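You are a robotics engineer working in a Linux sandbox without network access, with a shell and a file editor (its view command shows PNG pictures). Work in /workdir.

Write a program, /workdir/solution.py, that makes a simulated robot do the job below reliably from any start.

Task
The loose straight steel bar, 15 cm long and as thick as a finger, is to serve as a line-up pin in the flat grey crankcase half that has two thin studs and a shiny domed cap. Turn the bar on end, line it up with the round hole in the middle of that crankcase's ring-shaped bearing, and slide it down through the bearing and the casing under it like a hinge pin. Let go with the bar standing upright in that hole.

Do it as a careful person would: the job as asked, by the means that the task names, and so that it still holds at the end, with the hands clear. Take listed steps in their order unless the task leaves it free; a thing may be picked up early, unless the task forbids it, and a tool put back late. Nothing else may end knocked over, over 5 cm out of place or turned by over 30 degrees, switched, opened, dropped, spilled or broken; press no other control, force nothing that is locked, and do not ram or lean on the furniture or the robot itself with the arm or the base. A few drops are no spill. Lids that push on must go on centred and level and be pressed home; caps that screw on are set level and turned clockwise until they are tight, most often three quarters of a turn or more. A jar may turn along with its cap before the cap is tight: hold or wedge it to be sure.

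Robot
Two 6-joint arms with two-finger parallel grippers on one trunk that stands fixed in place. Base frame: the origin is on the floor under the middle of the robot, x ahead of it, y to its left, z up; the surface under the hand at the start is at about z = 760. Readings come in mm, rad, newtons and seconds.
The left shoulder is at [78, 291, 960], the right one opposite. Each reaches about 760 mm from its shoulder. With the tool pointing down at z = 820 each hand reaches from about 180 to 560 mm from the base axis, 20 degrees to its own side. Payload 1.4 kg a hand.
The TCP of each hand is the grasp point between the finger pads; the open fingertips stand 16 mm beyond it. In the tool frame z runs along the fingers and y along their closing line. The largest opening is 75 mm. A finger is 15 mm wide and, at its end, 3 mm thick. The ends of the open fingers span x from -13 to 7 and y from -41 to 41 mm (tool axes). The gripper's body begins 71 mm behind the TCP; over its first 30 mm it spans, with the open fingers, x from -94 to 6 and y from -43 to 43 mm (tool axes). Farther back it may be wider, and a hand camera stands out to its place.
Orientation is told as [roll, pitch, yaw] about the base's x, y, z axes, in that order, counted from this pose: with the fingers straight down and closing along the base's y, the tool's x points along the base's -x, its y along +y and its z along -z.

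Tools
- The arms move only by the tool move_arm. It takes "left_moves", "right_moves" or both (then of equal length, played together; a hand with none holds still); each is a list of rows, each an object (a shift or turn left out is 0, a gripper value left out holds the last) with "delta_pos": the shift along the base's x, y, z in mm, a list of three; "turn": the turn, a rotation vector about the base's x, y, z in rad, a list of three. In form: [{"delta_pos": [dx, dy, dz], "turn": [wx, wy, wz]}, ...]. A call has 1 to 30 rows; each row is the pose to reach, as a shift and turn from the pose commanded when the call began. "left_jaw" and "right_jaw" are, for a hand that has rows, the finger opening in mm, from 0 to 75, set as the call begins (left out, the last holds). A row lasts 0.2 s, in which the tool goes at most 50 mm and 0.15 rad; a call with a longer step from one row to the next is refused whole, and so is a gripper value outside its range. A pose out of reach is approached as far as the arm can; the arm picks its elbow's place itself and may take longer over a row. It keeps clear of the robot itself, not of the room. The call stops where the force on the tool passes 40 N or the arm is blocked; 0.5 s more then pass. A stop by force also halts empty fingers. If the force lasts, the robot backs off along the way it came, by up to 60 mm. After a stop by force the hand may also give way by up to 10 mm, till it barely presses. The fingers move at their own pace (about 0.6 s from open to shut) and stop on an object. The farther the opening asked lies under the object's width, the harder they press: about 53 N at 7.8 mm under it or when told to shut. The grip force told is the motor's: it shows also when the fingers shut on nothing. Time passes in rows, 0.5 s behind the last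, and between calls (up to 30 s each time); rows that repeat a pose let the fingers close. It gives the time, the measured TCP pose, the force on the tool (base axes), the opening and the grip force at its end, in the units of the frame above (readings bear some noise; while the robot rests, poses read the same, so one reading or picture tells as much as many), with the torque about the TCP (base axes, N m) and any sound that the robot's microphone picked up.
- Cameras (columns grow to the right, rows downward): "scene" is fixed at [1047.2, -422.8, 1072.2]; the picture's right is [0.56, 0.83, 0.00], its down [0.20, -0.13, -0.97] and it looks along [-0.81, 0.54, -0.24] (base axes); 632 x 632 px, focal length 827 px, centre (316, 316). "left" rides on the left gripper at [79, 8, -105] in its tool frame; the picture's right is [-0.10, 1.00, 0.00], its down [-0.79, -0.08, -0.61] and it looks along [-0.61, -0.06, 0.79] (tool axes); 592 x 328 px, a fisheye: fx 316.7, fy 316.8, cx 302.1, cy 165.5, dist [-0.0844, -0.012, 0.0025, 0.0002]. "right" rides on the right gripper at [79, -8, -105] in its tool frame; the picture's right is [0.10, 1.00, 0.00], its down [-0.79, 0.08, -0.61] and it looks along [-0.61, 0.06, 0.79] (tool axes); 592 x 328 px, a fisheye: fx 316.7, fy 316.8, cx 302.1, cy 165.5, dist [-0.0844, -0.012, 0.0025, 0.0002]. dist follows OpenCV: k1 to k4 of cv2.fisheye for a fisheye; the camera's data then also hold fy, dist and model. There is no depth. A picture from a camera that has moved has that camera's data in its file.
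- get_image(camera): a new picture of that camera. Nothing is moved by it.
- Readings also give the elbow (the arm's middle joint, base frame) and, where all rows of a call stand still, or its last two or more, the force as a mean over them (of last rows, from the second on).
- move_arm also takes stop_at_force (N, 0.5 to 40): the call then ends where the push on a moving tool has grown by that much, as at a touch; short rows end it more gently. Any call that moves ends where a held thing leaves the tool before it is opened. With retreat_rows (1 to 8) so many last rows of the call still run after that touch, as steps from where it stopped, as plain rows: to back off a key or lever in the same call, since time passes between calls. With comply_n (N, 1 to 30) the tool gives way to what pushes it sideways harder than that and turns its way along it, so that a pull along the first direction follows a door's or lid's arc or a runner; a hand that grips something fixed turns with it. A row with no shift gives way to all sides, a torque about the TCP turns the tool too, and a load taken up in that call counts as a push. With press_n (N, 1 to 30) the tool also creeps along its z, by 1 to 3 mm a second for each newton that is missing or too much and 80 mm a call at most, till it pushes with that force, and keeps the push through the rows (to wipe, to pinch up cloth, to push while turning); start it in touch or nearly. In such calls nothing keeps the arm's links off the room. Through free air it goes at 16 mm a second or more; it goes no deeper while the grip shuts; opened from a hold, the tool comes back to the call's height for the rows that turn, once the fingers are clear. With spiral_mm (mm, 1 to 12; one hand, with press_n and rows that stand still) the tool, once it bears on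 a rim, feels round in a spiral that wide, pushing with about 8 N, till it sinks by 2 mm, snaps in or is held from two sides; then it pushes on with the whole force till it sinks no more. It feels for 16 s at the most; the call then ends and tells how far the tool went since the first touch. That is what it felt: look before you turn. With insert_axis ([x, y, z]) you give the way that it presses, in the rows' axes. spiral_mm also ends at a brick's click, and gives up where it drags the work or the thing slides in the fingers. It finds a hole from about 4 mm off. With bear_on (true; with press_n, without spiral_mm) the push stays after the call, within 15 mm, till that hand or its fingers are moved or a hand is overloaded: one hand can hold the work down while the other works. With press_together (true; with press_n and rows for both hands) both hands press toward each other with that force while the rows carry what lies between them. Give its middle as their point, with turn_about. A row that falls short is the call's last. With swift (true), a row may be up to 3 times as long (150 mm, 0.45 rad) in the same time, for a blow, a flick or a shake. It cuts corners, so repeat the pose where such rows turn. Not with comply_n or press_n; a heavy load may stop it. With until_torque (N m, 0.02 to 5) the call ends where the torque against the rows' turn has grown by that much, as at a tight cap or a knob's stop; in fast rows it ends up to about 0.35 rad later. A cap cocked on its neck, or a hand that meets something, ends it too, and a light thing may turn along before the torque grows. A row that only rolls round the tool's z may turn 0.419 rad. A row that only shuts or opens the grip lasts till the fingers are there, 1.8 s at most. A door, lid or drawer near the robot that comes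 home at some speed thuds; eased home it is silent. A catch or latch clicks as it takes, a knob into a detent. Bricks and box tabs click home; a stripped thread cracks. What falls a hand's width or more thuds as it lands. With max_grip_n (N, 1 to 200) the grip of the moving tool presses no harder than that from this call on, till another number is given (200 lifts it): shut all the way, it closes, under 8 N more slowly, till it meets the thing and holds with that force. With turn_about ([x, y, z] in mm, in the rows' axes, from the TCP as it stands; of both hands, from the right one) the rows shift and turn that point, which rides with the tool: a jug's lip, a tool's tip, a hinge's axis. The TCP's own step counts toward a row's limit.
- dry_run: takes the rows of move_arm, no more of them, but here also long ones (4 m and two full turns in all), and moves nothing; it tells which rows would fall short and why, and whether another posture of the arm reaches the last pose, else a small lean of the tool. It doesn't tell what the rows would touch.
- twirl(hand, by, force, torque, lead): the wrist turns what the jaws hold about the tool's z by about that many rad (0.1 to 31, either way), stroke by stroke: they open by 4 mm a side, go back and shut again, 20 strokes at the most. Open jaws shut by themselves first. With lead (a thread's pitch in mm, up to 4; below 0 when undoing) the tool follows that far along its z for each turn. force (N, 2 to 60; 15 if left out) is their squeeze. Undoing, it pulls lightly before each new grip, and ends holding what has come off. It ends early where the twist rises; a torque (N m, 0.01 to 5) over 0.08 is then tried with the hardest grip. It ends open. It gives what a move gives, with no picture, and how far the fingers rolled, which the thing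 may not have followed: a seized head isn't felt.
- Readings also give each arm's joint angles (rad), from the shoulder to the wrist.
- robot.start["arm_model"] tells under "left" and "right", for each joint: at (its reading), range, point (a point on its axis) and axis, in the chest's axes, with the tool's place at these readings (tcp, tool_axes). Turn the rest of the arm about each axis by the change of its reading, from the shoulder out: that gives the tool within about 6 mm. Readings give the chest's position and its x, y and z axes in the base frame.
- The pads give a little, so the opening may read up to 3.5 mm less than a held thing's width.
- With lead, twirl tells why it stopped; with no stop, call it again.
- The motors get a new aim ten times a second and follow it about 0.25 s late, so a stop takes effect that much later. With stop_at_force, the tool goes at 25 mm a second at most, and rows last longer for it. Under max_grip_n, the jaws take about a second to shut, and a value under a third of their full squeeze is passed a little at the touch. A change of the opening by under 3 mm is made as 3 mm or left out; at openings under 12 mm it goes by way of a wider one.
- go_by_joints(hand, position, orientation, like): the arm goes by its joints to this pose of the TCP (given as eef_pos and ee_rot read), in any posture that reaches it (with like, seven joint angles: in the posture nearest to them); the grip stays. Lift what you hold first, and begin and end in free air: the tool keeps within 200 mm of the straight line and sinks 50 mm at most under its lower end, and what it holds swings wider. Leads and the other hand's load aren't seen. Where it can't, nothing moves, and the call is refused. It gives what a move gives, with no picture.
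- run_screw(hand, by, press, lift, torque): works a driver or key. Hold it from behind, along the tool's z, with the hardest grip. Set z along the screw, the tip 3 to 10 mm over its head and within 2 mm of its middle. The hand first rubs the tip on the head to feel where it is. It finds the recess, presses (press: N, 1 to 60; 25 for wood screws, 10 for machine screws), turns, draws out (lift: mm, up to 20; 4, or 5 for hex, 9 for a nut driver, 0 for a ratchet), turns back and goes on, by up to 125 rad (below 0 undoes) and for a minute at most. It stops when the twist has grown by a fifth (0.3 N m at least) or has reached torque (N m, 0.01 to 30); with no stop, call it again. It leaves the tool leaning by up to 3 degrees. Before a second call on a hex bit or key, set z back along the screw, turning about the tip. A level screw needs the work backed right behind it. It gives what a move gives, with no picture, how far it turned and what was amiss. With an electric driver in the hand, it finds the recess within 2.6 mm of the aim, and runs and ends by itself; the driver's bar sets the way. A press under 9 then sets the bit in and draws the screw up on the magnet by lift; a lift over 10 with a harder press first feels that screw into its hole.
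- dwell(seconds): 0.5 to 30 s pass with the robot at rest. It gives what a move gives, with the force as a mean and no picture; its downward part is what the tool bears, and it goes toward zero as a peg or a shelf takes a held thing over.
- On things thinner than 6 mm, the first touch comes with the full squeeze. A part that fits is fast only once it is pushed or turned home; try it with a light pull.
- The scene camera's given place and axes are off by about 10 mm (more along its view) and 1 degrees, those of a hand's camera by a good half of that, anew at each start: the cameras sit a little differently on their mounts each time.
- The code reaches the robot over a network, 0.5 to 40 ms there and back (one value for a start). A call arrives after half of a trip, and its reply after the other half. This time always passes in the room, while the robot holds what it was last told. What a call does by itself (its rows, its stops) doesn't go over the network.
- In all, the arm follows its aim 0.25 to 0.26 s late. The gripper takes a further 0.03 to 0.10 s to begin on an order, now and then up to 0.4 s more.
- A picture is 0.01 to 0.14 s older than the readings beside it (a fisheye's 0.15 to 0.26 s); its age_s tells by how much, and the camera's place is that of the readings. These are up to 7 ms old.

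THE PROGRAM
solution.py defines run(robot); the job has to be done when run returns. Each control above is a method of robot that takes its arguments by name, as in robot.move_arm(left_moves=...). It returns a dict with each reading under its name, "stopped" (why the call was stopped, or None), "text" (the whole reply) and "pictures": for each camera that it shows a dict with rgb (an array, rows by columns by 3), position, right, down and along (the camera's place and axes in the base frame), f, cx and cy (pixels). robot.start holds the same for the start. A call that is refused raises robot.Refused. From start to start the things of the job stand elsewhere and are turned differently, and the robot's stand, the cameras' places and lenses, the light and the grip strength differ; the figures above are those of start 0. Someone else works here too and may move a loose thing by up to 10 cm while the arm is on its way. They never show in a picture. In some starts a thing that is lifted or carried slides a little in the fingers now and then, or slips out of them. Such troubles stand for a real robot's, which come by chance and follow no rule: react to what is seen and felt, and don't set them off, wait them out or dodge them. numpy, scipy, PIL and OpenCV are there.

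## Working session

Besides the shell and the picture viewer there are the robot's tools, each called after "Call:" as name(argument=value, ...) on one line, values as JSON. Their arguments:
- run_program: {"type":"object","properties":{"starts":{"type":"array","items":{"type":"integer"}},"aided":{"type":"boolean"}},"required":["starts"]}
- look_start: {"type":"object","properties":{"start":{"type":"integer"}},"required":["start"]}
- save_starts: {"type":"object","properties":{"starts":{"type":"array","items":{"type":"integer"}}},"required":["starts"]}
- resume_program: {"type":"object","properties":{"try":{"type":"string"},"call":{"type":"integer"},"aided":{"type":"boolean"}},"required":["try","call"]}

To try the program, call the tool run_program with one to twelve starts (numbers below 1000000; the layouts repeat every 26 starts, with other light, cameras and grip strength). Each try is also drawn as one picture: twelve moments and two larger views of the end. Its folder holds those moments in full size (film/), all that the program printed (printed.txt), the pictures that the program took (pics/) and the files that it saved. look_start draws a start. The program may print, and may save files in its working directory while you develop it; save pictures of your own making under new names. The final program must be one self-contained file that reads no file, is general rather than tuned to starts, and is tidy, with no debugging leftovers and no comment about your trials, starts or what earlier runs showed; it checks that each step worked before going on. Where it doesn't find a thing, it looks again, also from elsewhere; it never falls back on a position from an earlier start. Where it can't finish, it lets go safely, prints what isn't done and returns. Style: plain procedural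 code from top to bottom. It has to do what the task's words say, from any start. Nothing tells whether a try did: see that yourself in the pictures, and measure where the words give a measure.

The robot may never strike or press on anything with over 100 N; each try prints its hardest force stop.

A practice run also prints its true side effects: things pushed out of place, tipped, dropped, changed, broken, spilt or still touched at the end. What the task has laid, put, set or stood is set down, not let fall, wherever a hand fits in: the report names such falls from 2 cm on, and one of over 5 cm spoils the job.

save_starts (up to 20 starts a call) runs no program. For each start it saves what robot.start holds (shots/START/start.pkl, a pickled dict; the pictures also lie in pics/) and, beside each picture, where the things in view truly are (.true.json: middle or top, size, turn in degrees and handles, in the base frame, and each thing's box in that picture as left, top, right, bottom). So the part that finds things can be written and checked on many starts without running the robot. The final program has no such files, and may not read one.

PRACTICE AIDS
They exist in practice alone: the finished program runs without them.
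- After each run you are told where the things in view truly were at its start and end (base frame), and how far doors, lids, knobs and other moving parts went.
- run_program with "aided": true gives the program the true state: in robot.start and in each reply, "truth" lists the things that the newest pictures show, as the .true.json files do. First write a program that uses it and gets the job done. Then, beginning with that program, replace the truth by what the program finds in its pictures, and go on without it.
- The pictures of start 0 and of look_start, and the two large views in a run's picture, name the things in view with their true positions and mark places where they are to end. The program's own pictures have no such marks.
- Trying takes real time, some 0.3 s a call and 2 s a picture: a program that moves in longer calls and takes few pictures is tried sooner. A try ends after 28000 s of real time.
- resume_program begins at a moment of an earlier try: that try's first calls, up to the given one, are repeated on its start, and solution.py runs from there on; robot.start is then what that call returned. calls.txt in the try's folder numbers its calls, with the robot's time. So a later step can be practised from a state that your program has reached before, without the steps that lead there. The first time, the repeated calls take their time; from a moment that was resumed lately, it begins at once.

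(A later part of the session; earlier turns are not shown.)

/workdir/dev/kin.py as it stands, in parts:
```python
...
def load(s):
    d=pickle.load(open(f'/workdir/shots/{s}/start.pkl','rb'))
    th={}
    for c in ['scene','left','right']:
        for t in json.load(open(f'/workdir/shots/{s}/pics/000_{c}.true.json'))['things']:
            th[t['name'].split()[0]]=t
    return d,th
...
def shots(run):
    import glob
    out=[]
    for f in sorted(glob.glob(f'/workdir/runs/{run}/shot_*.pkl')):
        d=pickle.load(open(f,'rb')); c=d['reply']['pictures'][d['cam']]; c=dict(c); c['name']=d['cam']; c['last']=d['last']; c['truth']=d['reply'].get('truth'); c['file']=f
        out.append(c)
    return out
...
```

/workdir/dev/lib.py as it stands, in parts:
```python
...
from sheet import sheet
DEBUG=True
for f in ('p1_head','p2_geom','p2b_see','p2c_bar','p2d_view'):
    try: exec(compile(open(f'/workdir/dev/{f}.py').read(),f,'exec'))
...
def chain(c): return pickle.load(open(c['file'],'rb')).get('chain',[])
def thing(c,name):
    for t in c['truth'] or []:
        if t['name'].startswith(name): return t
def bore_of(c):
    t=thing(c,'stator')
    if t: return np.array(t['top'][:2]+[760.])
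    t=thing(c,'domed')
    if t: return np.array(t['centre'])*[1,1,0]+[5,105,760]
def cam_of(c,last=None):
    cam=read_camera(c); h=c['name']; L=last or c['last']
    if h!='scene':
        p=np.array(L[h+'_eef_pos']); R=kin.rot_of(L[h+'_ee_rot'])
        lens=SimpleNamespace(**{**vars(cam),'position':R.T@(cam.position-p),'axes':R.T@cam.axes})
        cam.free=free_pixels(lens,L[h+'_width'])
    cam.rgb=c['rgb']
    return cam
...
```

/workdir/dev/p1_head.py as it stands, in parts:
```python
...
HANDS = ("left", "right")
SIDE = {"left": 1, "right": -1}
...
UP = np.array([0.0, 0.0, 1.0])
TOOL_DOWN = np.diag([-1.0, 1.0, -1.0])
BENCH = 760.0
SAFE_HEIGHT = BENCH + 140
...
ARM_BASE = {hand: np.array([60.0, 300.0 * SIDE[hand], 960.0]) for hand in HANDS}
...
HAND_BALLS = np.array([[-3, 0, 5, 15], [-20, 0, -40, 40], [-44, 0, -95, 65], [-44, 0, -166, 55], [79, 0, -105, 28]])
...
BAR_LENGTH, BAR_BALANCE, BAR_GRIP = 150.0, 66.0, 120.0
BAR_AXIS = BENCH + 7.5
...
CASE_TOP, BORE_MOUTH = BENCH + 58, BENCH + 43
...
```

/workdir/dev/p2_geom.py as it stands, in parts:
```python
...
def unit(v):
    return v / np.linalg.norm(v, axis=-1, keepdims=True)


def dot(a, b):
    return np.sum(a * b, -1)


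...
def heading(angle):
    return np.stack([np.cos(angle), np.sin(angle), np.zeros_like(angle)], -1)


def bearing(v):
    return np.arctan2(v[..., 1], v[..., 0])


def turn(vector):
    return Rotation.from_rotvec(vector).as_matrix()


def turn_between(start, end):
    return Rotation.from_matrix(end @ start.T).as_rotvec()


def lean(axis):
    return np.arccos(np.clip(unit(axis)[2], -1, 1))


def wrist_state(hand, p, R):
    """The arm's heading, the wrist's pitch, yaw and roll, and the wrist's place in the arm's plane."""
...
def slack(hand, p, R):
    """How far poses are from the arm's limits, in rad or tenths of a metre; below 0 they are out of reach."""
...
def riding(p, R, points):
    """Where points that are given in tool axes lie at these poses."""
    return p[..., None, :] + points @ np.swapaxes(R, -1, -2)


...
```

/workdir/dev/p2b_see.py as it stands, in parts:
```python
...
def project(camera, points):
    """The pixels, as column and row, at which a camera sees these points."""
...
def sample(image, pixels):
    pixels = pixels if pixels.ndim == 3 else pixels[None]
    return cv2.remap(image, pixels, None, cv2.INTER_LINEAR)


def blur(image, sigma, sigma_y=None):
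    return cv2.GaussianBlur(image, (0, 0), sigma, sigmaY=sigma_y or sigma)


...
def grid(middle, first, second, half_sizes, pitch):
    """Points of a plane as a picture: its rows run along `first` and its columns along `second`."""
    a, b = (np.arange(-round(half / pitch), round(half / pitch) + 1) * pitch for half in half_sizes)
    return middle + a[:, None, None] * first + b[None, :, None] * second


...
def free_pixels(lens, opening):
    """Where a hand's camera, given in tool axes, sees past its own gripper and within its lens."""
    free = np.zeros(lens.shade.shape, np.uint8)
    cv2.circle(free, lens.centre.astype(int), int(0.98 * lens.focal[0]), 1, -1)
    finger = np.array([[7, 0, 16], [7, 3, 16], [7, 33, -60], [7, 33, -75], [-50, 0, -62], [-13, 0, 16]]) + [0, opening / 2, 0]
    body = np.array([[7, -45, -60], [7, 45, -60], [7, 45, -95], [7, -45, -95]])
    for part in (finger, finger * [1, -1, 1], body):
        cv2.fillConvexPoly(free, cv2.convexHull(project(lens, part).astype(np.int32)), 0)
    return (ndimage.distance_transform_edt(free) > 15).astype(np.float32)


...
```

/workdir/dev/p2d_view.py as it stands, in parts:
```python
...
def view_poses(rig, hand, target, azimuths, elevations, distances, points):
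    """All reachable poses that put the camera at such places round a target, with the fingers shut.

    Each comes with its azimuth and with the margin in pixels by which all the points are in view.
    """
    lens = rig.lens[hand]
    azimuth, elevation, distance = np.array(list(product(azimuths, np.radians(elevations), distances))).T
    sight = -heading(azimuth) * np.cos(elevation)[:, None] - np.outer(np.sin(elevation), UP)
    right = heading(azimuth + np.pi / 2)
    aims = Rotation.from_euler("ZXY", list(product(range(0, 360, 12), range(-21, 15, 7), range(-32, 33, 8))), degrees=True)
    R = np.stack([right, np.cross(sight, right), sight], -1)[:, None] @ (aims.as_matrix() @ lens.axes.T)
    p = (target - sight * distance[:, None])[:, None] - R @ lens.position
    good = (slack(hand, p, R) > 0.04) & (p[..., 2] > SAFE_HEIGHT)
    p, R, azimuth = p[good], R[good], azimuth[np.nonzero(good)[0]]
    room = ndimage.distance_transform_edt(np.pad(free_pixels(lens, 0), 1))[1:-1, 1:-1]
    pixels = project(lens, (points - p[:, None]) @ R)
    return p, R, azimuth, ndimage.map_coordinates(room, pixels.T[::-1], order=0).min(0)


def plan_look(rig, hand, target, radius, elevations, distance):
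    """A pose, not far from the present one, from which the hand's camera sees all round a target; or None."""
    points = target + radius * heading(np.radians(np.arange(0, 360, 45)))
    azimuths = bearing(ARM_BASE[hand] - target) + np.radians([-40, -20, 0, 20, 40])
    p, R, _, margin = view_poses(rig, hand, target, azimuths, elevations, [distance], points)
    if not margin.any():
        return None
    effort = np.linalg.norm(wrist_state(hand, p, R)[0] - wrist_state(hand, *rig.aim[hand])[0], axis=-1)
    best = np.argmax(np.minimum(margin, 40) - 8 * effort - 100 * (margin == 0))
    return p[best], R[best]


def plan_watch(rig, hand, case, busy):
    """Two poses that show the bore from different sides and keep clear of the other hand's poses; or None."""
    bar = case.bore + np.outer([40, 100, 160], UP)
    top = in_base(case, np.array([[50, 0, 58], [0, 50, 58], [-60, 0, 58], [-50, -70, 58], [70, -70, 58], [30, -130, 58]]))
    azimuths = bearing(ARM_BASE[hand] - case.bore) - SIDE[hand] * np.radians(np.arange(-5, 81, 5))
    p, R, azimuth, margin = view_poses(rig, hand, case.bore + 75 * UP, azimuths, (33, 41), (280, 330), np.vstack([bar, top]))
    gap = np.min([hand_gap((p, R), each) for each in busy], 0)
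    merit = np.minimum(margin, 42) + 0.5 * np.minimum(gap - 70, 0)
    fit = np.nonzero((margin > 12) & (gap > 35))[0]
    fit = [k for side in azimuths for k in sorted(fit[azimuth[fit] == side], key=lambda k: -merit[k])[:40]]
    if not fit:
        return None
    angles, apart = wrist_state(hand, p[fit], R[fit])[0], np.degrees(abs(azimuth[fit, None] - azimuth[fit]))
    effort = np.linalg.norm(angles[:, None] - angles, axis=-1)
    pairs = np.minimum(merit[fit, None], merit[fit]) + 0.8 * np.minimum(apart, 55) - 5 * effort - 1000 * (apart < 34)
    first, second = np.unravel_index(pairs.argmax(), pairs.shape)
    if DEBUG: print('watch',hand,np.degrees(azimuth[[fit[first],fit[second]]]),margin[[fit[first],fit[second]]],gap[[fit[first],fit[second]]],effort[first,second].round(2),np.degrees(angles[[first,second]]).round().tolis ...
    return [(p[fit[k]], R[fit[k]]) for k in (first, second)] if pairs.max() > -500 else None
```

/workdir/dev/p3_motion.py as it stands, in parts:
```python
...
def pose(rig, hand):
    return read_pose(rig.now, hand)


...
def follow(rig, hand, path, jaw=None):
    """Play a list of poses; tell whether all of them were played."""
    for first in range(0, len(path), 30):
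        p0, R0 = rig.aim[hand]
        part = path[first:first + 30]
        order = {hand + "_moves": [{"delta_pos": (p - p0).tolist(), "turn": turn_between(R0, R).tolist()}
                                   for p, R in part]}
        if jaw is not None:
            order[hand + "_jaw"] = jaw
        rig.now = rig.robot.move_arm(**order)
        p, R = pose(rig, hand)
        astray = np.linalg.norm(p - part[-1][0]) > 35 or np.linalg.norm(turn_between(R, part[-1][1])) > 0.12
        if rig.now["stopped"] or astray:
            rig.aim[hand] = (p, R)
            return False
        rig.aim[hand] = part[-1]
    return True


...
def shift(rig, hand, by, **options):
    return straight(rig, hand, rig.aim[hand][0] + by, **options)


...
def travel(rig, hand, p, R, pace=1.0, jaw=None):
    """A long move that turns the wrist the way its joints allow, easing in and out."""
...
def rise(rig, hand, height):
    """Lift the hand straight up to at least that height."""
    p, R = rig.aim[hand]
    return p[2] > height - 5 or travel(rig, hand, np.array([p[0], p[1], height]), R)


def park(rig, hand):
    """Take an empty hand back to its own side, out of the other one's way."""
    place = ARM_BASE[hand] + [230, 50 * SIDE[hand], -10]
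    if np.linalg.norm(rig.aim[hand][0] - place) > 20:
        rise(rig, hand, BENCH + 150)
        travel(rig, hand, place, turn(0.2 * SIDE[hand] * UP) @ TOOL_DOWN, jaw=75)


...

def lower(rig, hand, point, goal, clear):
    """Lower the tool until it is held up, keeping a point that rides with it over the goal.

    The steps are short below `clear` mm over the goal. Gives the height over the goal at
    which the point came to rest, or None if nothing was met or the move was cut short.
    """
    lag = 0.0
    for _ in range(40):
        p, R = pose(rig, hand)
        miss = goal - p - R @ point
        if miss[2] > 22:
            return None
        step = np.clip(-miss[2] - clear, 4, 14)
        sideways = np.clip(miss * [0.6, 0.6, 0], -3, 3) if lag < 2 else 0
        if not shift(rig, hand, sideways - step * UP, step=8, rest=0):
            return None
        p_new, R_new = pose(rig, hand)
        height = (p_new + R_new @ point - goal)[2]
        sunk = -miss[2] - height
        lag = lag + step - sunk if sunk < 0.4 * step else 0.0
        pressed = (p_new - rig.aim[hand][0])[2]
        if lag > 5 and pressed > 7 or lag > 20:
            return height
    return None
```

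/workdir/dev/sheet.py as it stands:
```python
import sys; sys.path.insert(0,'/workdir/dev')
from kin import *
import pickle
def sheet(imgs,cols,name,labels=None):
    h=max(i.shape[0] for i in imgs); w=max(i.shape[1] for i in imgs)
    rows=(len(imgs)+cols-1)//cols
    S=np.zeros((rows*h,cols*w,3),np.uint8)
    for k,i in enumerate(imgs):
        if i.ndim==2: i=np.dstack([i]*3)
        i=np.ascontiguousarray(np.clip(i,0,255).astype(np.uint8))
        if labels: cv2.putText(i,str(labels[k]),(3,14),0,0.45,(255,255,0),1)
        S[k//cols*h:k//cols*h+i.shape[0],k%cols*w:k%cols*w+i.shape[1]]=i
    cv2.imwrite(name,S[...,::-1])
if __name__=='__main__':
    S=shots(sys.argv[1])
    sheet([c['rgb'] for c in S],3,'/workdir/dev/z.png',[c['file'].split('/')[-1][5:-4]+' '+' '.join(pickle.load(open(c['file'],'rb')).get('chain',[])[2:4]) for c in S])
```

```bash
cd /workdir/dev; cat > p2c_bar.py <<'E'


# ---------------------------------------------------------------- seeing the bar

def bar_radius(station):
    return np.interp(station, [0, 22, 29, 136, 138, BAR_LENGTH], [9, 9, 6, 6, 5.3, 5.3])


def search_bench(camera, middle, radius, angles, pitch=1.25):
    """Straight streaks on the bench that are as long and wide as the bar, best first, as (score, middle, angle)."""
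    found = []
    for angle in angles:
        axis, side = heading(angle), heading(angle + np.pi / 2)
        plane = grid(middle * [1, 1, 0] + BAR_AXIS * UP, side, axis, (radius + 25, radius + 110), pitch)
        pixels = project(camera, plane)
        view, free = sample(camera.shade, pixels), sample(camera.free, pixels)
        across, along = np.gradient(blur(view, 2.5 / pitch, 0.6 / pitch), pitch)
        streak = np.tanh(np.maximum(abs(across) - abs(along), 0) / P['s']) * free

        def box(image, length, width, ahead=0, aside=0):
            mean = ndimage.uniform_filter(image, (round(width / pitch) | 1, round(length / pitch) | 1), mode="constant")
            return np.roll(mean, (-round(aside / pitch), -round(ahead / pitch)), (0, 1))

        inside = np.min([box(streak, 35, 14, ahead) for ahead in (-52, -17, 17, 52)], 0)
        beyond = np.max([box(streak, 20, 14, ahead) for ahead in (-95, 95)], 0)
        beside = np.mean([box(streak, 140, 10, 0, aside) for aside in (-19, 19)], 0)
        score = inside - P['b'] * beyond - P['f'] * beside
        score[(box(free, 175, 14) < 0.99) | (np.linalg.norm((plane - middle)[..., :2], axis=-1) > radius)] = -1
        for row, column in zip(*np.nonzero((score == ndimage.maximum_filter(score, 15)) & (score > 0))):
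            found.append((score[row, column], plane[row, column], angle))
    return sorted(found, key=lambda each: -each[0])
E
cat > mkdata.py <<'E'
from lib import *
D=[]
for s in range(26):
    d,th=kin.load(s); t=th.get('extension')
    for h in HANDS:
        c=dict(d['pictures'][h]); c['name']=h; cam=cam_of(c,d)
        if t is None: continue
        b=np.array(th['domed']['centre'])*[1,1,0]+[5,105,760] if 'domed' in th else None
        D.append(dict(name=f's{s}{h[0]}',kind='start',cam=cam,centre=np.array(t.get('centre',t.get('middle'))),yaw=np.radians(t.get('yaw',t.get('turn'))),bore=b))
for run in sorted(glob.glob('/workdir/runs/008*')):
    run=run.split('/')[-1]; S=kin.shots(run); b=bore_of(S[0])
    for c in S:
        ch=chain(c); t=thing(c,'ext')
        if c['name']!='scene' and t and ch[2]=='true_bar':
            D.append(dict(name=run[9:]+c['file'][-13:-4],kind=ch[3],cam=cam_of(c),centre=np.array(t['centre']),yaw=np.radians(t['yaw']),bore=b))
pickle.dump(D,open('bench.pkl','wb')); print(len(D))
E
python3 mkdata.py; cat > t17.py <<'E'
from lib import *
P=dict(s=0.05,b=1.0,f=0.7)
D=pickle.load(open('bench.pkl','rb'))
for d in D:
    if d['kind']=='track_bar': continue
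    cam=d['cam']; ends=d['centre']+np.outer(np.linspace(-95,95,9),heading(d['yaw']))
    vis=sample(cam.free,project(cam,ends)).min()>0.9
    if not vis: continue
    t=time.time()
    F=search_bench(cam,np.array([400,100,760.]) if d['kind']=='start' else d['centre']+[20,20,0],170,np.radians(np.arange(0,180,3)),1.5)
    ok=lambda f:np.linalg.norm(f[1]-d['centre'])<55 and abs(np.sin(f[2]-d['yaw']))<0.2
    tr=[f for f in F if ok(f)]; 
    def far(f):
        if not tr: return True
        r=f[1]-tr[0][1]; return abs(r@heading(tr[0][2]+np.pi/2))>15 or abs(r@heading(tr[0][2]))>90
    fa=[f for f in F if far(f)]
    print(d['name'],f"true {tr[0][0] if tr else 0:.2f} false {fa[0][0] if fa else 0:.2f}",(tr[0][1]-d['centre'])[:2] if tr else '',fa[0][1][:2] if fa else '', round(time.time()-t,1))
E
python3 t17.py
```

```text
111Traceback (most recent call last):
  File "/workdir/dev/t17.py", line 10, in <module>
    F=search_bench(cam,np.array([400,100,760.]) if d['kind']=='start' else d['centre']+[20,20,0],170,np.radians(np.arange(0,180,3)),1.5)
  File "p2c_bar", line 18, in search_bench
    def cam_of(c,last=None):
    
NameError: name 'P' is not defined. Did you mean: 'UP'?
```

```bash
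cd /workdir/dev; sed -i "s/^DEBUG=True/DEBUG=True; P=dict(s=0.05,b=1.0,f=0.7)/" lib.py; sed -i '/^P=dict/d' t17.py; python3 t17.py | paste - - | column -t -s$'\t'
```

```text
bash: column: command not found
```

```bash
cd /workdir/dev; python3 t17.py | paste - -
```

```text
s2l true 0.22 false 0.21 [ -1.1 -11.5] [539.2 194.4] 1.0	s3r true 0.33 false 0.31 [ -7.5 -16.1] [346.1  40.1] 1.0
s4r true 0.38 false 0.26 [29.6 33.5] [358.1  77.1] 0.9	s5l true 0.46 false 0.27 [-0.9 -3.6] [397.2 -16.4] 1.0
s5r true 0.49 false 0.26 [ 0.8 -2.8] [430.5 252.6] 0.9	s9r true 0.48 false 0.35 [18.4 18.4] [334.  25.] 1.0
s11l true 0.51 false 0.19 [  6.3 -17.2] [340.7 176.2] 0.9	s11r true 0.42 false 0.34 [ 1.5 12.7] [419.2  17.6] 1.0
s12l true 0.50 false 0.15 [ 11.1 -11. ] [308.5 126.6] 0.9	s12r true 0.36 false 0.30 [14.8 26.7] [394.6  82.3] 0.9
s13r true 0.52 false 0.41 [-12.2   4.6] [373. -32.] 0.9	s14r true 0.35 false 0.36 [15.9 -2.6] [519.7  -9.7] 0.9
s15l true 0.48 false 0.25 [ 2.1 -2.6] [416.2 204.3] 0.9	s16l true 0.47 false 0.24 [-1.1 -8.2] [351.3 -33.6] 0.9
s16r true 0.30 false 0.46 [-13.7  -6.2] [354.3  54. ] 0.9	s20l true 0.45 false 0.26 [-9.5 -7.3] [327.5 -28.3] 0.9
s20r true 0.47 false 0.25 [-7.2  1.4] [404.9 247.3] 0.9	s21l true 0.05 false 0.26 [-14.   25.1] [273.2 174.2] 0.9
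s22r true 0.57 false 0.22 [-7.6  2.4] [307.2  65.1] 0.9	s23l true 0.00 false 0.21  [351.4 217.7] 0.9
s24r true 0.28 false 0.30 [ -1.1 -15.5] [420.4 266.9] 0.8	s25l true 0.31 false 0.22 [-8.6 -4. ] [349.5 -21.4] 0.8
0t_03_left true 0.37 false 0.36 [-7.4 16.3] [456.9 -54.6] 0.8	1t_03_left true 0.47 false 0.25 [ -7.3 -13.1] [436.  365.9] 0.8
10t_03_left true 0.51 false 0.39 [-17.7 -15.3] [513.7 206.6] 0.8	11t_06_left true 0.44 false 0.24 [-10.6 -12.4] [515.9 185.3] 0.9
13t_06_left true 0.37 false 0.15 [-6.  5.] [291.4 -14.4] 0.9	18t_03_left true 0.41 false 0.24 [  8.4 -18.7] [532.1 204.4] 0.9
2t_03_left true 0.20 false 0.04 [-1.2 -1.3] [412.4 244.9] 0.9	23t_03_left true 0.37 false 0.10 [1.8 3.1] [467.  171.3] 0.9
23t_06_left true 0.38 false 0.20 [2.2 3.5] [601.   20.6] 0.9	4t_03_left true 0.57 false 0.23 [ 5.9 -1.4] [432.4 256.7] 0.9
4t_06_left true 0.50 false 0.24 [6.5 3.3] [370.9 381.4] 0.9	6t_03_left true 0.42 false 0.26 [ 0.7 -1.5] [448.8 416.5] 0.9
6t_06_left true 0.45 false 0.32 [-0.6 -0.6] [445.4 418.8] 0.9	
```

```bash
cd /workdir/dev; cat > t18.py <<'E'
from lib import *
D={d['name']:d for d in pickle.load(open('bench.pkl','rb'))}
ims=[];N=sys.argv[1:]
for n in N:
    d=D[n]; cam=d['cam']; mid=np.array([400,100,767.5])
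    G=grid(mid,[-1,0,0],[0,-1,0],(200,225),1.0); im=sample(cam.rgb,project(cam,G)).copy()
    F=search_bench(cam,mid,170,np.radians(np.arange(0,180,3)),1.5)
    seen=[]
    for f in F:
        if all(np.linalg.norm(f[1]-g[1])>40 for g in seen): seen.append(f)
        if len(seen)==3: break
    px=lambda p:(int(225-(p[1]-mid[1])),int(200-(p[0]-mid[0])))
    for f in seen:
        for k in(-1,1): cv2.circle(im,px(f[1]+k*80*heading(f[2])),3,(255,0,0),-1)
        cv2.putText(im,f'{f[0]:.2f}',px(f[1]+[0,-10,0]),0,0.4,(255,0,0))
    ims.append(im)
sheet(ims,4,'z.png',N)
E
python3 t18.py s2l s16r s21l s23l s24r s14r s13r s3r
```

```text
(no output)
```

View /workdir/dev/z.png

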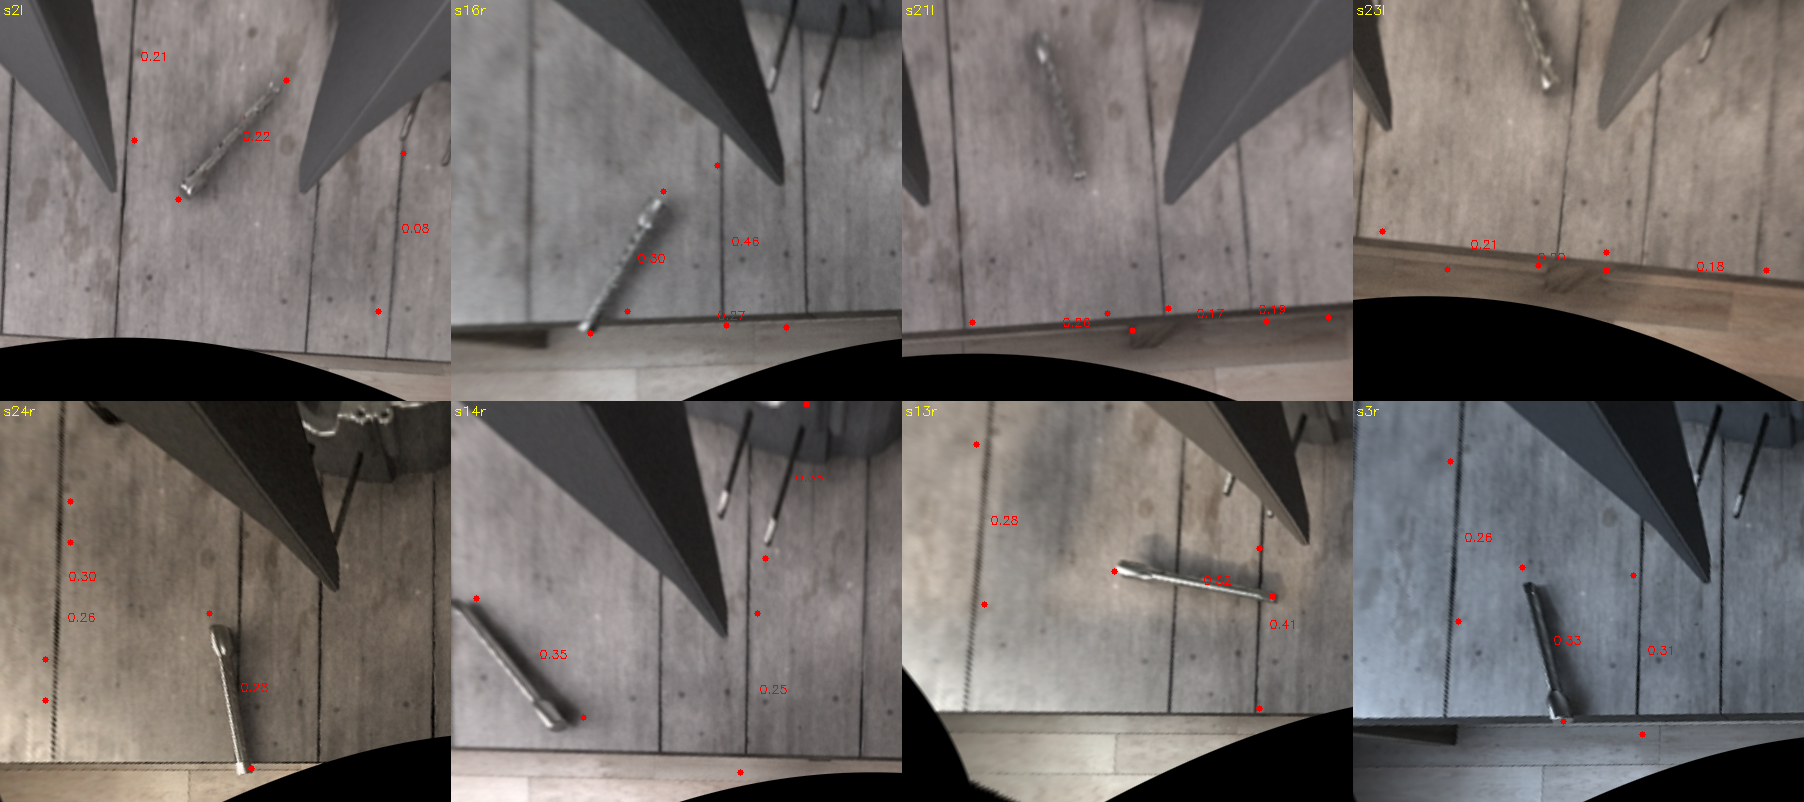

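```bash
cd /workdir/dev; cat > t19.py <<'E'
from lib import *
D={d['name']:d for d in pickle.load(open('bench.pkl','rb'))}
ims=[];N=sys.argv[1:]
disc=lambda n:cv2.getStructuringElement(cv2.MORPH_ELLIPSE,(n,n))
for n in N:
    d=D[n]; cam=d['cam']; mid=d['centre']*[1,1,0]+[0,0,767.5]
    G=grid(mid,[-1,0,0],[0,-1,0],(140,140),1.25); px=project(cam,G); v=sample(cam.shade,px); free=sample(cam.free,px)
    v=blur(v,0.5)
    cl=cv2.morphologyEx(v,cv2.MORPH_CLOSE,disc(7))
    bg=cv2.medianBlur(np.clip(v*45,0,255).astype(np.uint8),41).astype(np.float32)/45; bg=blur(bg,3)
    op=cv2.morphologyEx(cl,cv2.MORPH_OPEN,disc(13))
    g=np.hypot(*np.gradient(cl))
    ims+= [np.hstack([np.exp(v)*1.2,128+(cl-bg)*300*free,(cl-op)*600*free,g*2500*free])]
sheet(ims,2,'z.png',N)
E
python3 t19.py s2l s16r s21l s23l s24r s14r s13r s3r 13t_03_left 2t_03_left 22_06_right 0t_03_left
```

```text
(no output)
```

View /workdir/dev/z.png

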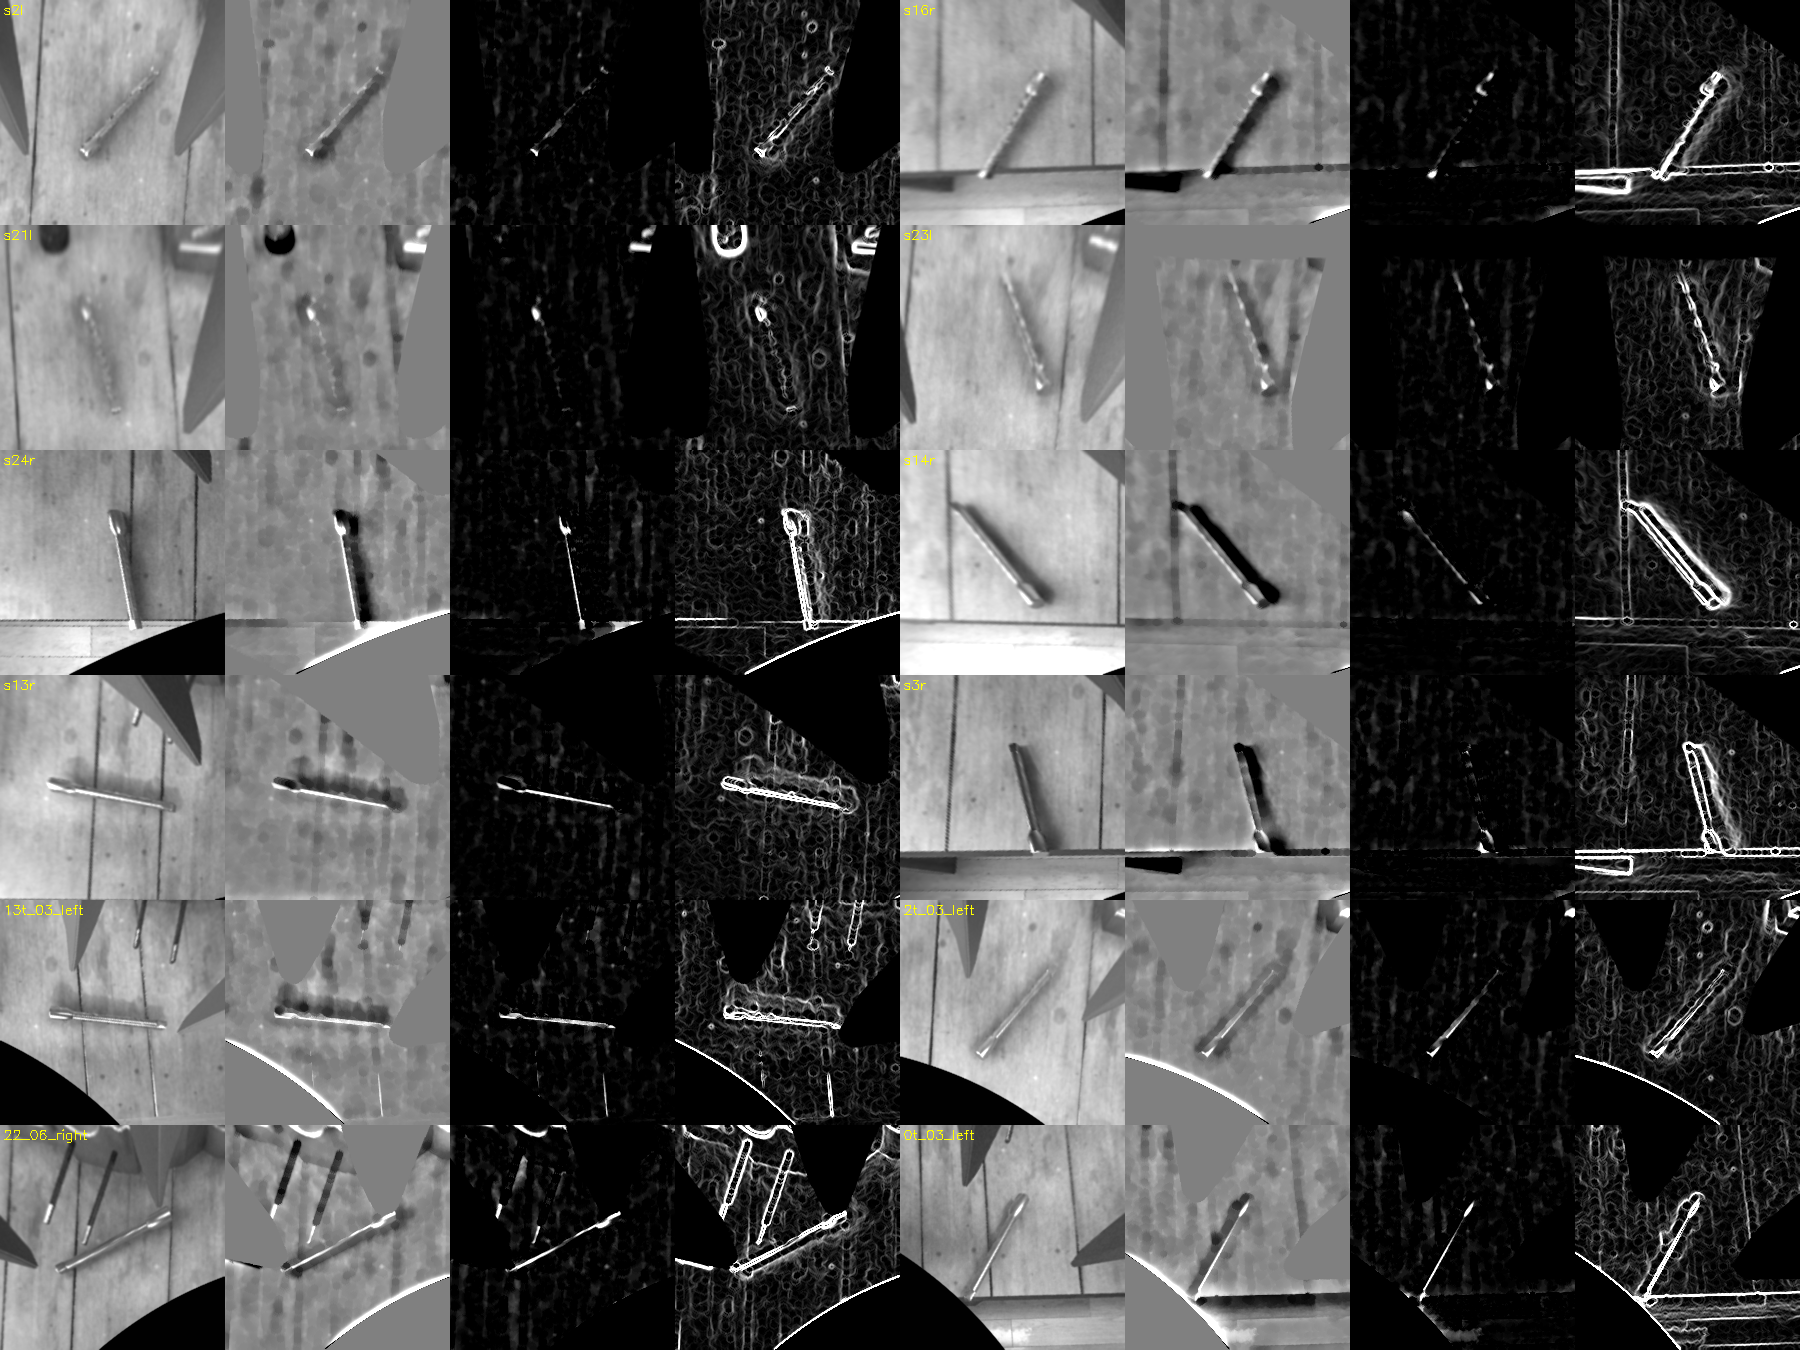

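```bash
cd /workdir/dev; python3 - <<'E'
s=open('p2b_see.py').read()
s=s.replace('''    return (ndimage.distance_transform_edt(free) > 15).astype(np.float32)''','''    free = (ndimage.distance_transform_edt(free) > 15).astype(np.float32)
    return np.pad(free[3:-3, 3:-3], 3)''')
open('p2b_see.py','w').write(s)
E
cat > p2c_bar.py <<'E'


# ---------------------------------------------------------------- seeing the bar

def bar_radius(station):
    return np.interp(station, [0, 22, 29, 136, 138, BAR_LENGTH], [9, 9, 6, 6, 5.3, 5.3])


def search_bench(camera, middle, radius, angles, pitch=1.5):
    """Streaks on the bench that are as long and wide as the bar, best first, as (score, middle, angle)."""
    middle = middle * [1, 1, 0] + BAR_AXIS * UP
    pixels = project(camera, grid(middle, [0, 1, 0], [1, 0, 0], (radius + 110, radius + 110), pitch))
    disc = cv2.getStructuringElement(cv2.MORPH_ELLIPSE, (round(P['c'] / pitch) | 1,) * 2)
    seamless = cv2.morphologyEx(blur(sample(camera.shade, pixels), 0.5), cv2.MORPH_CLOSE, disc)
    layers = np.dstack([seamless, cv2.erode(sample(camera.free, pixels), disc)])
    centre = (len(layers) - 1) / 2

    def box(image, length, width, ahead=0, aside=0):
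        mean = cv2.blur(image, (round(length / pitch) | 1, round(width / pitch) | 1))
        return np.roll(mean, (-round(aside / pitch), -round(ahead / pitch)), (0, 1))

    found = []
    for angle in angles:
        view, free = cv2.split(cv2.warpAffine(layers, cv2.getRotationMatrix2D((centre, centre), np.degrees(angle), 1), layers.shape[:2]))
        across, along = np.gradient(blur(view, 3 / pitch, 0.3), pitch)
        streak = np.tanh(np.maximum(abs(across) - abs(along), 0) / P['s'])
        inside = streak * free + P['hi'] * (1 - free)
        outside = streak * free + P['ho'] * (1 - free)
        parts = [box(inside, 35, 14, ahead) for ahead in (-52, -17, 17, 52)]
        ends = [box(outside, 24, 20, ahead) for ahead in (-97, 97)]
        beside = [box(outside, 140, 10, 0, aside) for aside in (-22, 22)]
        score = P['m']*np.min(parts, 0)+(1-P['m'])*np.mean(parts,0) - P['b'] * np.max(ends, 0) - P['f'] * np.mean(beside, 0)
        score[box(free, 150, 14) < 0.55] = 0
        for row, column in zip(*np.nonzero((score == cv2.dilate(score, np.ones((15, 15)))) & (score > 0.02))):
            offset = pitch * ((column - centre) * heading(angle) + (row - centre) * heading(angle + np.pi / 2))
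            if np.linalg.norm(offset) < radius:
                found.append((score[row, column], middle + offset, angle))
    return sorted(found, key=lambda each: -each[0])
E
sed -i "s/P=dict(s=0.05,b=1.0,f=0.7)/P=dict(s=0.03,b=1.0,f=0.6,c=9,hi=0.35,ho=0.25,m=0.6)/" lib.py; python3 mkdata.py; cat > t17.py <<'E'
from lib import *
for a in sys.argv[1:]:
    k,v=a.split('='); P[k]=float(v)
D=pickle.load(open('bench.pkl','rb')); out=[]
for d in D:
    if d['kind']=='track_bar': continue
    cam=d['cam']; ends=d['centre']+np.outer(np.linspace(-85,85,18),heading(d['yaw']))
    vis=sample(cam.free,project(cam,ends)).mean()
    F=search_bench(cam,np.array([420,100,760.]) if d['kind']=='start' else d['centre']+[20,20,0],190,np.radians(np.arange(0,180,3)),2)
    near=lambda f:abs((f[1]-d['centre'])@heading(d['yaw']+np.pi/2))<45 and abs((f[1]-d['centre'])@heading(d['yaw']))<70 and abs(np.sin(f[2]-d['yaw']))<0.3
    tr=[f for f in F if near(f)]; fa=[f for f in F if not near(f) and not (tr and abs((f[1]-tr[0][1])@heading(tr[0][2]+np.pi/2))<20 and abs((f[1]-tr[0][1])@heading(tr[0][2]))<120)]
    out.append((d['name'],vis,tr[0][0] if tr else 0,fa[0][0] if fa else 0))
v=np.array([o[1:] for o in out])
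print(P,'true pct',np.percentile(v[v[:,0]>.95,1],[5,15,50]).round(2).tolist(),'partial',np.percentile(v[(v[:,0]<.95)&(v[:,0]>.6),1],[5,15,50]).round(2).tolist(),'false',np.percentile(v[:,2],[50,90,100]).round(2).tolist())
print('low true',[(o[0],round(float(o[1]),1),round(float(o[2]),2)) for o in out if o[1]>.6 and o[2]<.25]); print('high false',[(o[0],round(float(o[3]),2)) for o in out if o[3]>.15])
E
time python3 t17.py
```

```text
111
{'s': 0.03, 'b': 1.0, 'f': 0.6, 'c': 9, 'hi': 0.35, 'ho': 0.25, 'm': 0.6} true pct [0.08, 0.15, 0.35] partial [0.07, 0.13, 0.21] false [0.15, 0.23, 0.33]
low true [('s0l', 0.8, 0.18), ('s2l', 1.0, 0.03), ('s2r', 0.6, 0.06), ('s3l', 0.9, 0.15), ('s4l', 0.9, 0.1), ('s6r', 0.8, 0.18), ('s7l', 0.9, 0.18), ('s8r', 0.8, 0.21), ('s10l', 0.9, 0.19), ('s14l', 0.6, 0.23), ('s15r', 0.7, 0.18), ('s18l', 0.8, 0.07), ('s18r', 0.7, 0.0), ('s19l', 0.8, 0.12), ('s19r', 0.9, 0.2), ('s21l', 1.0, 0.11), ('s23l', 1.0, 0.08), ('s24l', 0.7, 0.23), ('s25l', 1.0, 0.15), ('0t_03_left', 1.0, 0.19), ('0_06_right', 0.8, 0.23), ('11t_06_left', 1.0, 0.11), ('13t_03_left', 0.9, 0.15), ('13t_06_left', 1.0, 0.08), ('17t_03_left', 0.9, 0.17), ('17t_06_left', 0.9, 0.23), ('18_06_right', 0.8, 0.15), ('2t_03_left', 1.0, 0.15), ('23t_09_left', 0.8, 0.2), ('23t_12_left', 0.8, 0.23), ('4t_03_left', 1.0, 0.25), ('4t_09_left', 0.9, 0.2), ('6t_09_left', 0.8, 0.12)]
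high false [('s1r', 0.29), ('s3r', 0.22), ('s5r', 0.16), ('s6l', 0.2), ('s6r', 0.21), ('s7r', 0.27), ('s8r', 0.17), ('s9r', 0.18), ('s10r', 0.15), ('s11l', 0.21), ('s11r', 0.26), ('s13l', 0.19), ('s14r', 0.2), ('s15l', 0.23), ('s15r', 0.33), ('s16l', 0.15), ('s17l', 0.15), ('s17r', 0.18), ('s18l', 0.27), ('s18r', 0.32), ('s19r', 0.16), ('s20r', 0.2), ('s21l', 0.17), ('s21r', 0.24), ('s22r', 0.23), ('s23l', 0.18), ('s23r', 0.21), ('s25l', 0.22), ('s25r', 0.15), ('0t_03_left', 0.21), ('11t_03_left', 0.19), ('11t_06_left', 0.18), ('13t_06_left', 0.16), ('17t_03_left', 0.17), ('18t_03_left', 0.21), ('2t_09_left', 0.2), ('22_06_right', 0.23), ('23t_03_left', 0.16), ('23t_12_left', 0.16), ('4t_03_left', 0.19), ('4t_06_left', 0.19), ('4t_09_left', 0.17), ('6t_03_left', 0.18), ('6t_06_left', 0.17)]
real	0m17.902s
user	0m17.901s
sys	0m0.144s
```

```bash
cd /workdir/dev; cat > p2e_held.py <<'E'


def changes(camera, reference, plane):
    """How surely each point of a plane looks other than in an earlier picture from nearly the same place."""
    pixels = project(camera, plane)
    now, free, rays = sample(camera.shade, pixels), sample(camera.free, pixels), plane - camera.position
    odds = []
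    for height in (BENCH, CASE_TOP):
        behind = camera.position + rays * (height - camera.position[2]) / np.minimum(rays[..., 2:], -1)
        pixels = project(reference, behind)
        before, free = sample(reference.shade, pixels), free * sample(reference.free, pixels)
        change = blur(now - before, 0.7)
        change -= blur((cv2.medianBlur(np.clip(128 + 100 * change, 0, 255).astype(np.uint8), 45) - 128.0) / 100, 3)
        edges = ndimage.maximum_filter(np.hypot(*np.gradient(blur(before, 0.8))), 3)
        odds.append(abs(change) / (0.04 + 0.7 * edges))
    return (np.tanh(np.min(odds, 0) ** 2 / 2) * free).astype(np.float32)


def spot_bar(camera, reference, ends, span, reach):
    """Find a stretch of the raised bar near where it is expected; give the score and both ends' lines of sight."""
    axis, middle = unit(ends[1] - ends[0]), ends[0] + np.mean(span) * unit(ends[1] - ends[0])
    side = unit(np.cross(axis, middle - camera.position))
    half = (span[1] - span[0]) / 2 + 20
    evidence = changes(camera, reference, grid(middle, axis, side, (half + reach, 40 + reach), 1.0))
    stretch = abs(np.tan(np.arcsin(unit(middle - camera.position) @ axis)))
    station, across = np.meshgrid(np.mean(span) + np.arange(-round(half), round(half) + 1), np.arange(-40, 41), indexing="ij")
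    outside = np.min([np.hypot(across, (station - k) / max(stretch, 0.2)) - bar_radius(k) for k in range(151)], 0)
    counts = ((station > span[0]) | (span[0] == 0)) & ((station < span[1]) | (span[1] == BAR_LENGTH))
    inside = np.clip(0.5 - outside, 0, 1) * counts
    around = np.clip(np.minimum(outside, 9 - outside), 0, 1) * counts
    pattern = (inside / inside.sum() - around / around.sum()).astype(np.float32)
    best = (-1.0,)
    for angle in np.arange(-24, 24.1, 0.5):
        turned = cv2.warpAffine(pattern, cv2.getRotationMatrix2D((40, round(half)), angle, 1), pattern.shape[::-1])
        _, score, _, (column, row) = cv2.minMaxLoc(cv2.matchTemplate(evidence, turned, cv2.TM_CCORR))
        best = max(best, (score, np.radians(angle), row, column))
    score, angle, row, column = best
    middle = middle + (row - reach) * axis + (column - reach) * side
    seen = middle + np.outer(np.array([0, BAR_LENGTH]) - np.mean(span), axis * np.cos(angle) + side * np.sin(angle))
    return score, unit(seen - camera.position)


def triangulate_bar(sights, ends, span):
    """The raised bar's ends from two pairs of a picture and its reference, or None if they don't show it alike."""
    for reach in (50, 12):
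        scores, rays = zip(*[spot_bar(camera, reference, ends, span, reach) for camera, reference in sights])
        normals = [unit(np.cross(*pair)) for pair in rays]
        axis = unit(np.cross(*normals))
        axis *= np.sign(axis[2])
        end = 0 if span[0] == 0 else 1
        rows = np.array(normals + [0.2 * np.cross(pair[end], normal) for pair, normal in zip(rays, normals)])
        offsets = dot(rows, np.array([camera.position for camera, _ in sights] * 2))
        point = np.linalg.lstsq(rows, offsets, rcond=None)[0]
        ends = point + np.outer(np.array([0, BAR_LENGTH]) - end * BAR_LENGTH, axis)
        mismatch = np.ptp((rows @ point - offsets)[2:] / 0.2)
        if DEBUG: note('tri', reach, np.round(scores, 2), round(mismatch, 1), ends[0], np.degrees(axis[:2]))
        if min(scores) < 0.15 or lean(axis) > 0.6:
            return None
    return ends if min(scores) > 0.25 and (end == 1 or mismatch < 8) else None
E
python3 - <<'E'
s=open('p2d_view.py').read()
a=s.index('def plan_look'); b=s.index('def plan_watch')
s=s[:a]+'''def plan_look(rig, hand, points, elevations, distance):
    """A pose, not far from the present one, from which the hand's camera sees these points; or None."""
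    target = points.mean(0)
    azimuths = bearing(ARM_BASE[hand] - target) + np.radians([-40, -20, 0, 20, 40])
    p, R, _, margin = view_poses(rig, hand, target, azimuths, elevations, [distance], points)
    if not margin.any():
        return None
    effort = np.linalg.norm(wrist_state(hand, p, R)[0] - wrist_state(hand, *rig.aim[hand])[0], axis=-1)
    best = np.argmax(np.minimum(margin, 40) - 8 * effort - 100 * (margin == 0))
    if DEBUG: note('look', hand, margin[best], effort[best].round(2), p[best])
    return p[best], R[best]


'''+s[b:]
s=s.replace("good = (slack(hand, p, R) > 0.04) & (p[..., 2] > SAFE_HEIGHT)","lowest = (riding(p, R, HAND_BALLS[:, :3])[..., 2] - HAND_BALLS[:, 3]).min(-1)\n    good = (slack(hand, p, R) > 0.04) & (lowest > SAFE_HEIGHT - 20)")
s=s.replace("if DEBUG: print('watch'","if DEBUG: note('watch'")
open('p2d_view.py','w').write(s)
s=open('p3_motion.py').read()
s=s.replace('''        astray = np.linalg.norm(p - part[-1][0]) > 35 or np.linalg.norm(turn_between(R, part[-1][1])) > 0.12
        if rig.now["stopped"] or astray:''','''        astray = np.linalg.norm(p - part[-1][0]) > 35 or np.linalg.norm(turn_between(R, part[-1][1])) > 0.12
        if rig.now["stopped"] or astray:''')
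s=s.replace('''        rise(rig, hand, BENCH + 150)
        travel(rig, hand, place, turn(0.2 * SIDE[hand] * UP) @ TOOL_DOWN, jaw=75)''','''        rise(rig, hand, SAFE_HEIGHT)
        travel(rig, hand, place, turn(0.2 * SIDE[hand] * UP) @ TOOL_DOWN)''')
a=s.index('def lower')
s=s[:a]+'''def lower(rig, hand, point, goal, clear, beyond):
    """Lower the tool until it is held up, keeping a point that rides with it over the goal.

    The steps are short below `clear` mm over the goal. Gives the height over the goal at which
    the point came to rest, or None if nothing was met down to `beyond` mm under the goal.
    """
    lag = 0.0
    for _ in range(40):
        p, R = pose(rig, hand)
        miss = goal - p - R @ point
        if miss[2] > beyond:
            return None
        step = np.clip(-miss[2] - clear, 4, 14)
        sideways = np.clip(miss * [0.6, 0.6, 0], -3, 3) if lag < 2 else 0
        if not shift(rig, hand, sideways - step * UP, step=8, rest=0):
            return None
        p_new, R_new = pose(rig, hand)
        height = (p_new + R_new @ point - goal)[2]
        sunk = -miss[2] - height
        lag = lag + step - sunk if sunk < 0.4 * step else 0.0
        pressed = (p_new - rig.aim[hand][0])[2]
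        if lag > 5 and pressed > 7 or lag > 20:
            return height
    return None
'''
open('p3_motion.py','w').write(s)
E
sed -i "s/'p2c_bar','p2d_view')/'p2c_bar','p2e_held','p2d_view')/; s/^DEBUG=True;/note=print; DEBUG=True;/" lib.py
cat > t20.py <<'E'
from lib import *
import lib
lib.DEBUG=False
data=pickle.load(open('meas.pkl','rb'))
for a,b in zip(data[::2],data[1::2]):
    name,bore,g,f,q,ref,t,L=a
    c=np.array(t['centre']); held=any(5<L[h+'_width']<21 for h in HANDS)
    if held and c[2]<850: continue
    ends=c+np.array([12,-9,14])+np.outer([-75,75],UP); t0=time.time()
    if not held: ends=bore+np.outer([0,150],UP)
    r=triangulate_bar([(a[3],a[5]),(b[3],b[5])],ends,(0,95) if held else (55,150))
    print(name,held,t['tilt'],None if r is None else (r.mean(0)-c, np.degrees(lean(r[1]-r[0])).round(1)),round(time.time()-t0,1))
E
python3 t20.py | sed 's/array//; s/np.float64//' | paste - -
```

```text
0t_10_left True 88 None 0.5	0t_12_left True 89 (([ 1.2, -0.4,  2.3]), (3.0)) 0.5
0t_16_left False 92 (([ 1.7, -0.2,  8. ]), (0.0)) 0.5	1_10_right True 90 (([0.2, 4.3, 7.9]), (4.6)) 0.5
1_12_right True 89 (([-11.2,  -6.2,   2.7]), (5.2)) 0.5	1_14_right True 89 None 0.5
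1_16_right True 89 (([-13.6,  -8.6,   6.5]), (5.2)) 0.5	1_18_right True 90 (([2.8, 9.9, 8.8]), (4.3)) 0.5
1_20_right True 89 (([-10.7,  -7.2,  -2.3]), (6.1)) 0.5	1_22_right False 22 None 0.3
10_10_right True 87 (([ 1.2, 10.1,  4. ]), (10.8)) 0.5	10_12_right True 88 None 0.5
10_14_right True 84 (([ 2.5, 16.7,  2.7]), (11.6)) 0.5	10_16_right True 85 (([-16.5,  -7. ,   7. ]), (12.6)) 0.5
10_18_right True 88 (([ 5.1, 23. ,  0.4]), (9.4)) 0.5	10_20_right True 87 None 0.5
10_22_right False 145 None 0.3	11t_10_left True 90 None 0.3
11t_12_left True 91 (([-5.6,  3.1, -1.1]), (4.5)) 0.5	11t_16_left False 92 None 0.5
13t_10_left True 91 (([1.3, 6.1, 0.8]), (6.5)) 0.5	13t_12_left True 91 (([ 1.6, -1.2,  2.5]), (2.0)) 0.5
13t_16_left False 92 (([ 0.6,  0.4, -4.4]), (2.0)) 0.5	17_10_right True 93 (([ -7.6, -12.6,  -3.1]), (11.5)) 0.5
17_14_right False 92 (([  0.9,  -1.3, -20.9]), (0.0)) 0.5	18t_10_left True 85 None 0.3
18t_14_left False 92 (([  4.1, -13.8, -34.7]), (16.9)) 0.5	2_16_right True 88 (([ 0.4,  0.3, -1.8]), (4.1)) 0.5
2_18_right True 88 (([ 0.7,  1. , -4.5]), (4.3)) 0.5	2_22_right False 92 (([0.4, 0.1, 2.2]), (1.3)) 0.5
23_16_right True 87 (([-1.3, -0.1, -0.3]), (5.3)) 0.5	23_18_right True 86 (([ 0.9,  1.1, -3.6]), (2.3)) 0.5
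23_22_right False 92 (([  1.4,   4.1, -13.5]), (3.7)) 0.5	4_13_right True 91 (([ 0.8, -0.2,  0.3]), (0.0)) 0.5
4_15_right True 92 None 0.5	4_19_right False 92 (([ 0.5, -1.8,  2.3]), (2.0)) 0.5
6_13_right True 89 (([ 0.2, -4.5, -2.9]), (2.6)) 0.5	6_15_right True 89 (([-6.3, -8.2, -4.1]), (7.3)) 0.5
6_17_right True 90 (([ 2.5, -0.4, -6.1]), (2.6)) 0.5	6_19_right True 90 None 0.5
6_21_right False 92 (([  2.1,  -0.7, -19.8]), (4.1)) 0.5	
```

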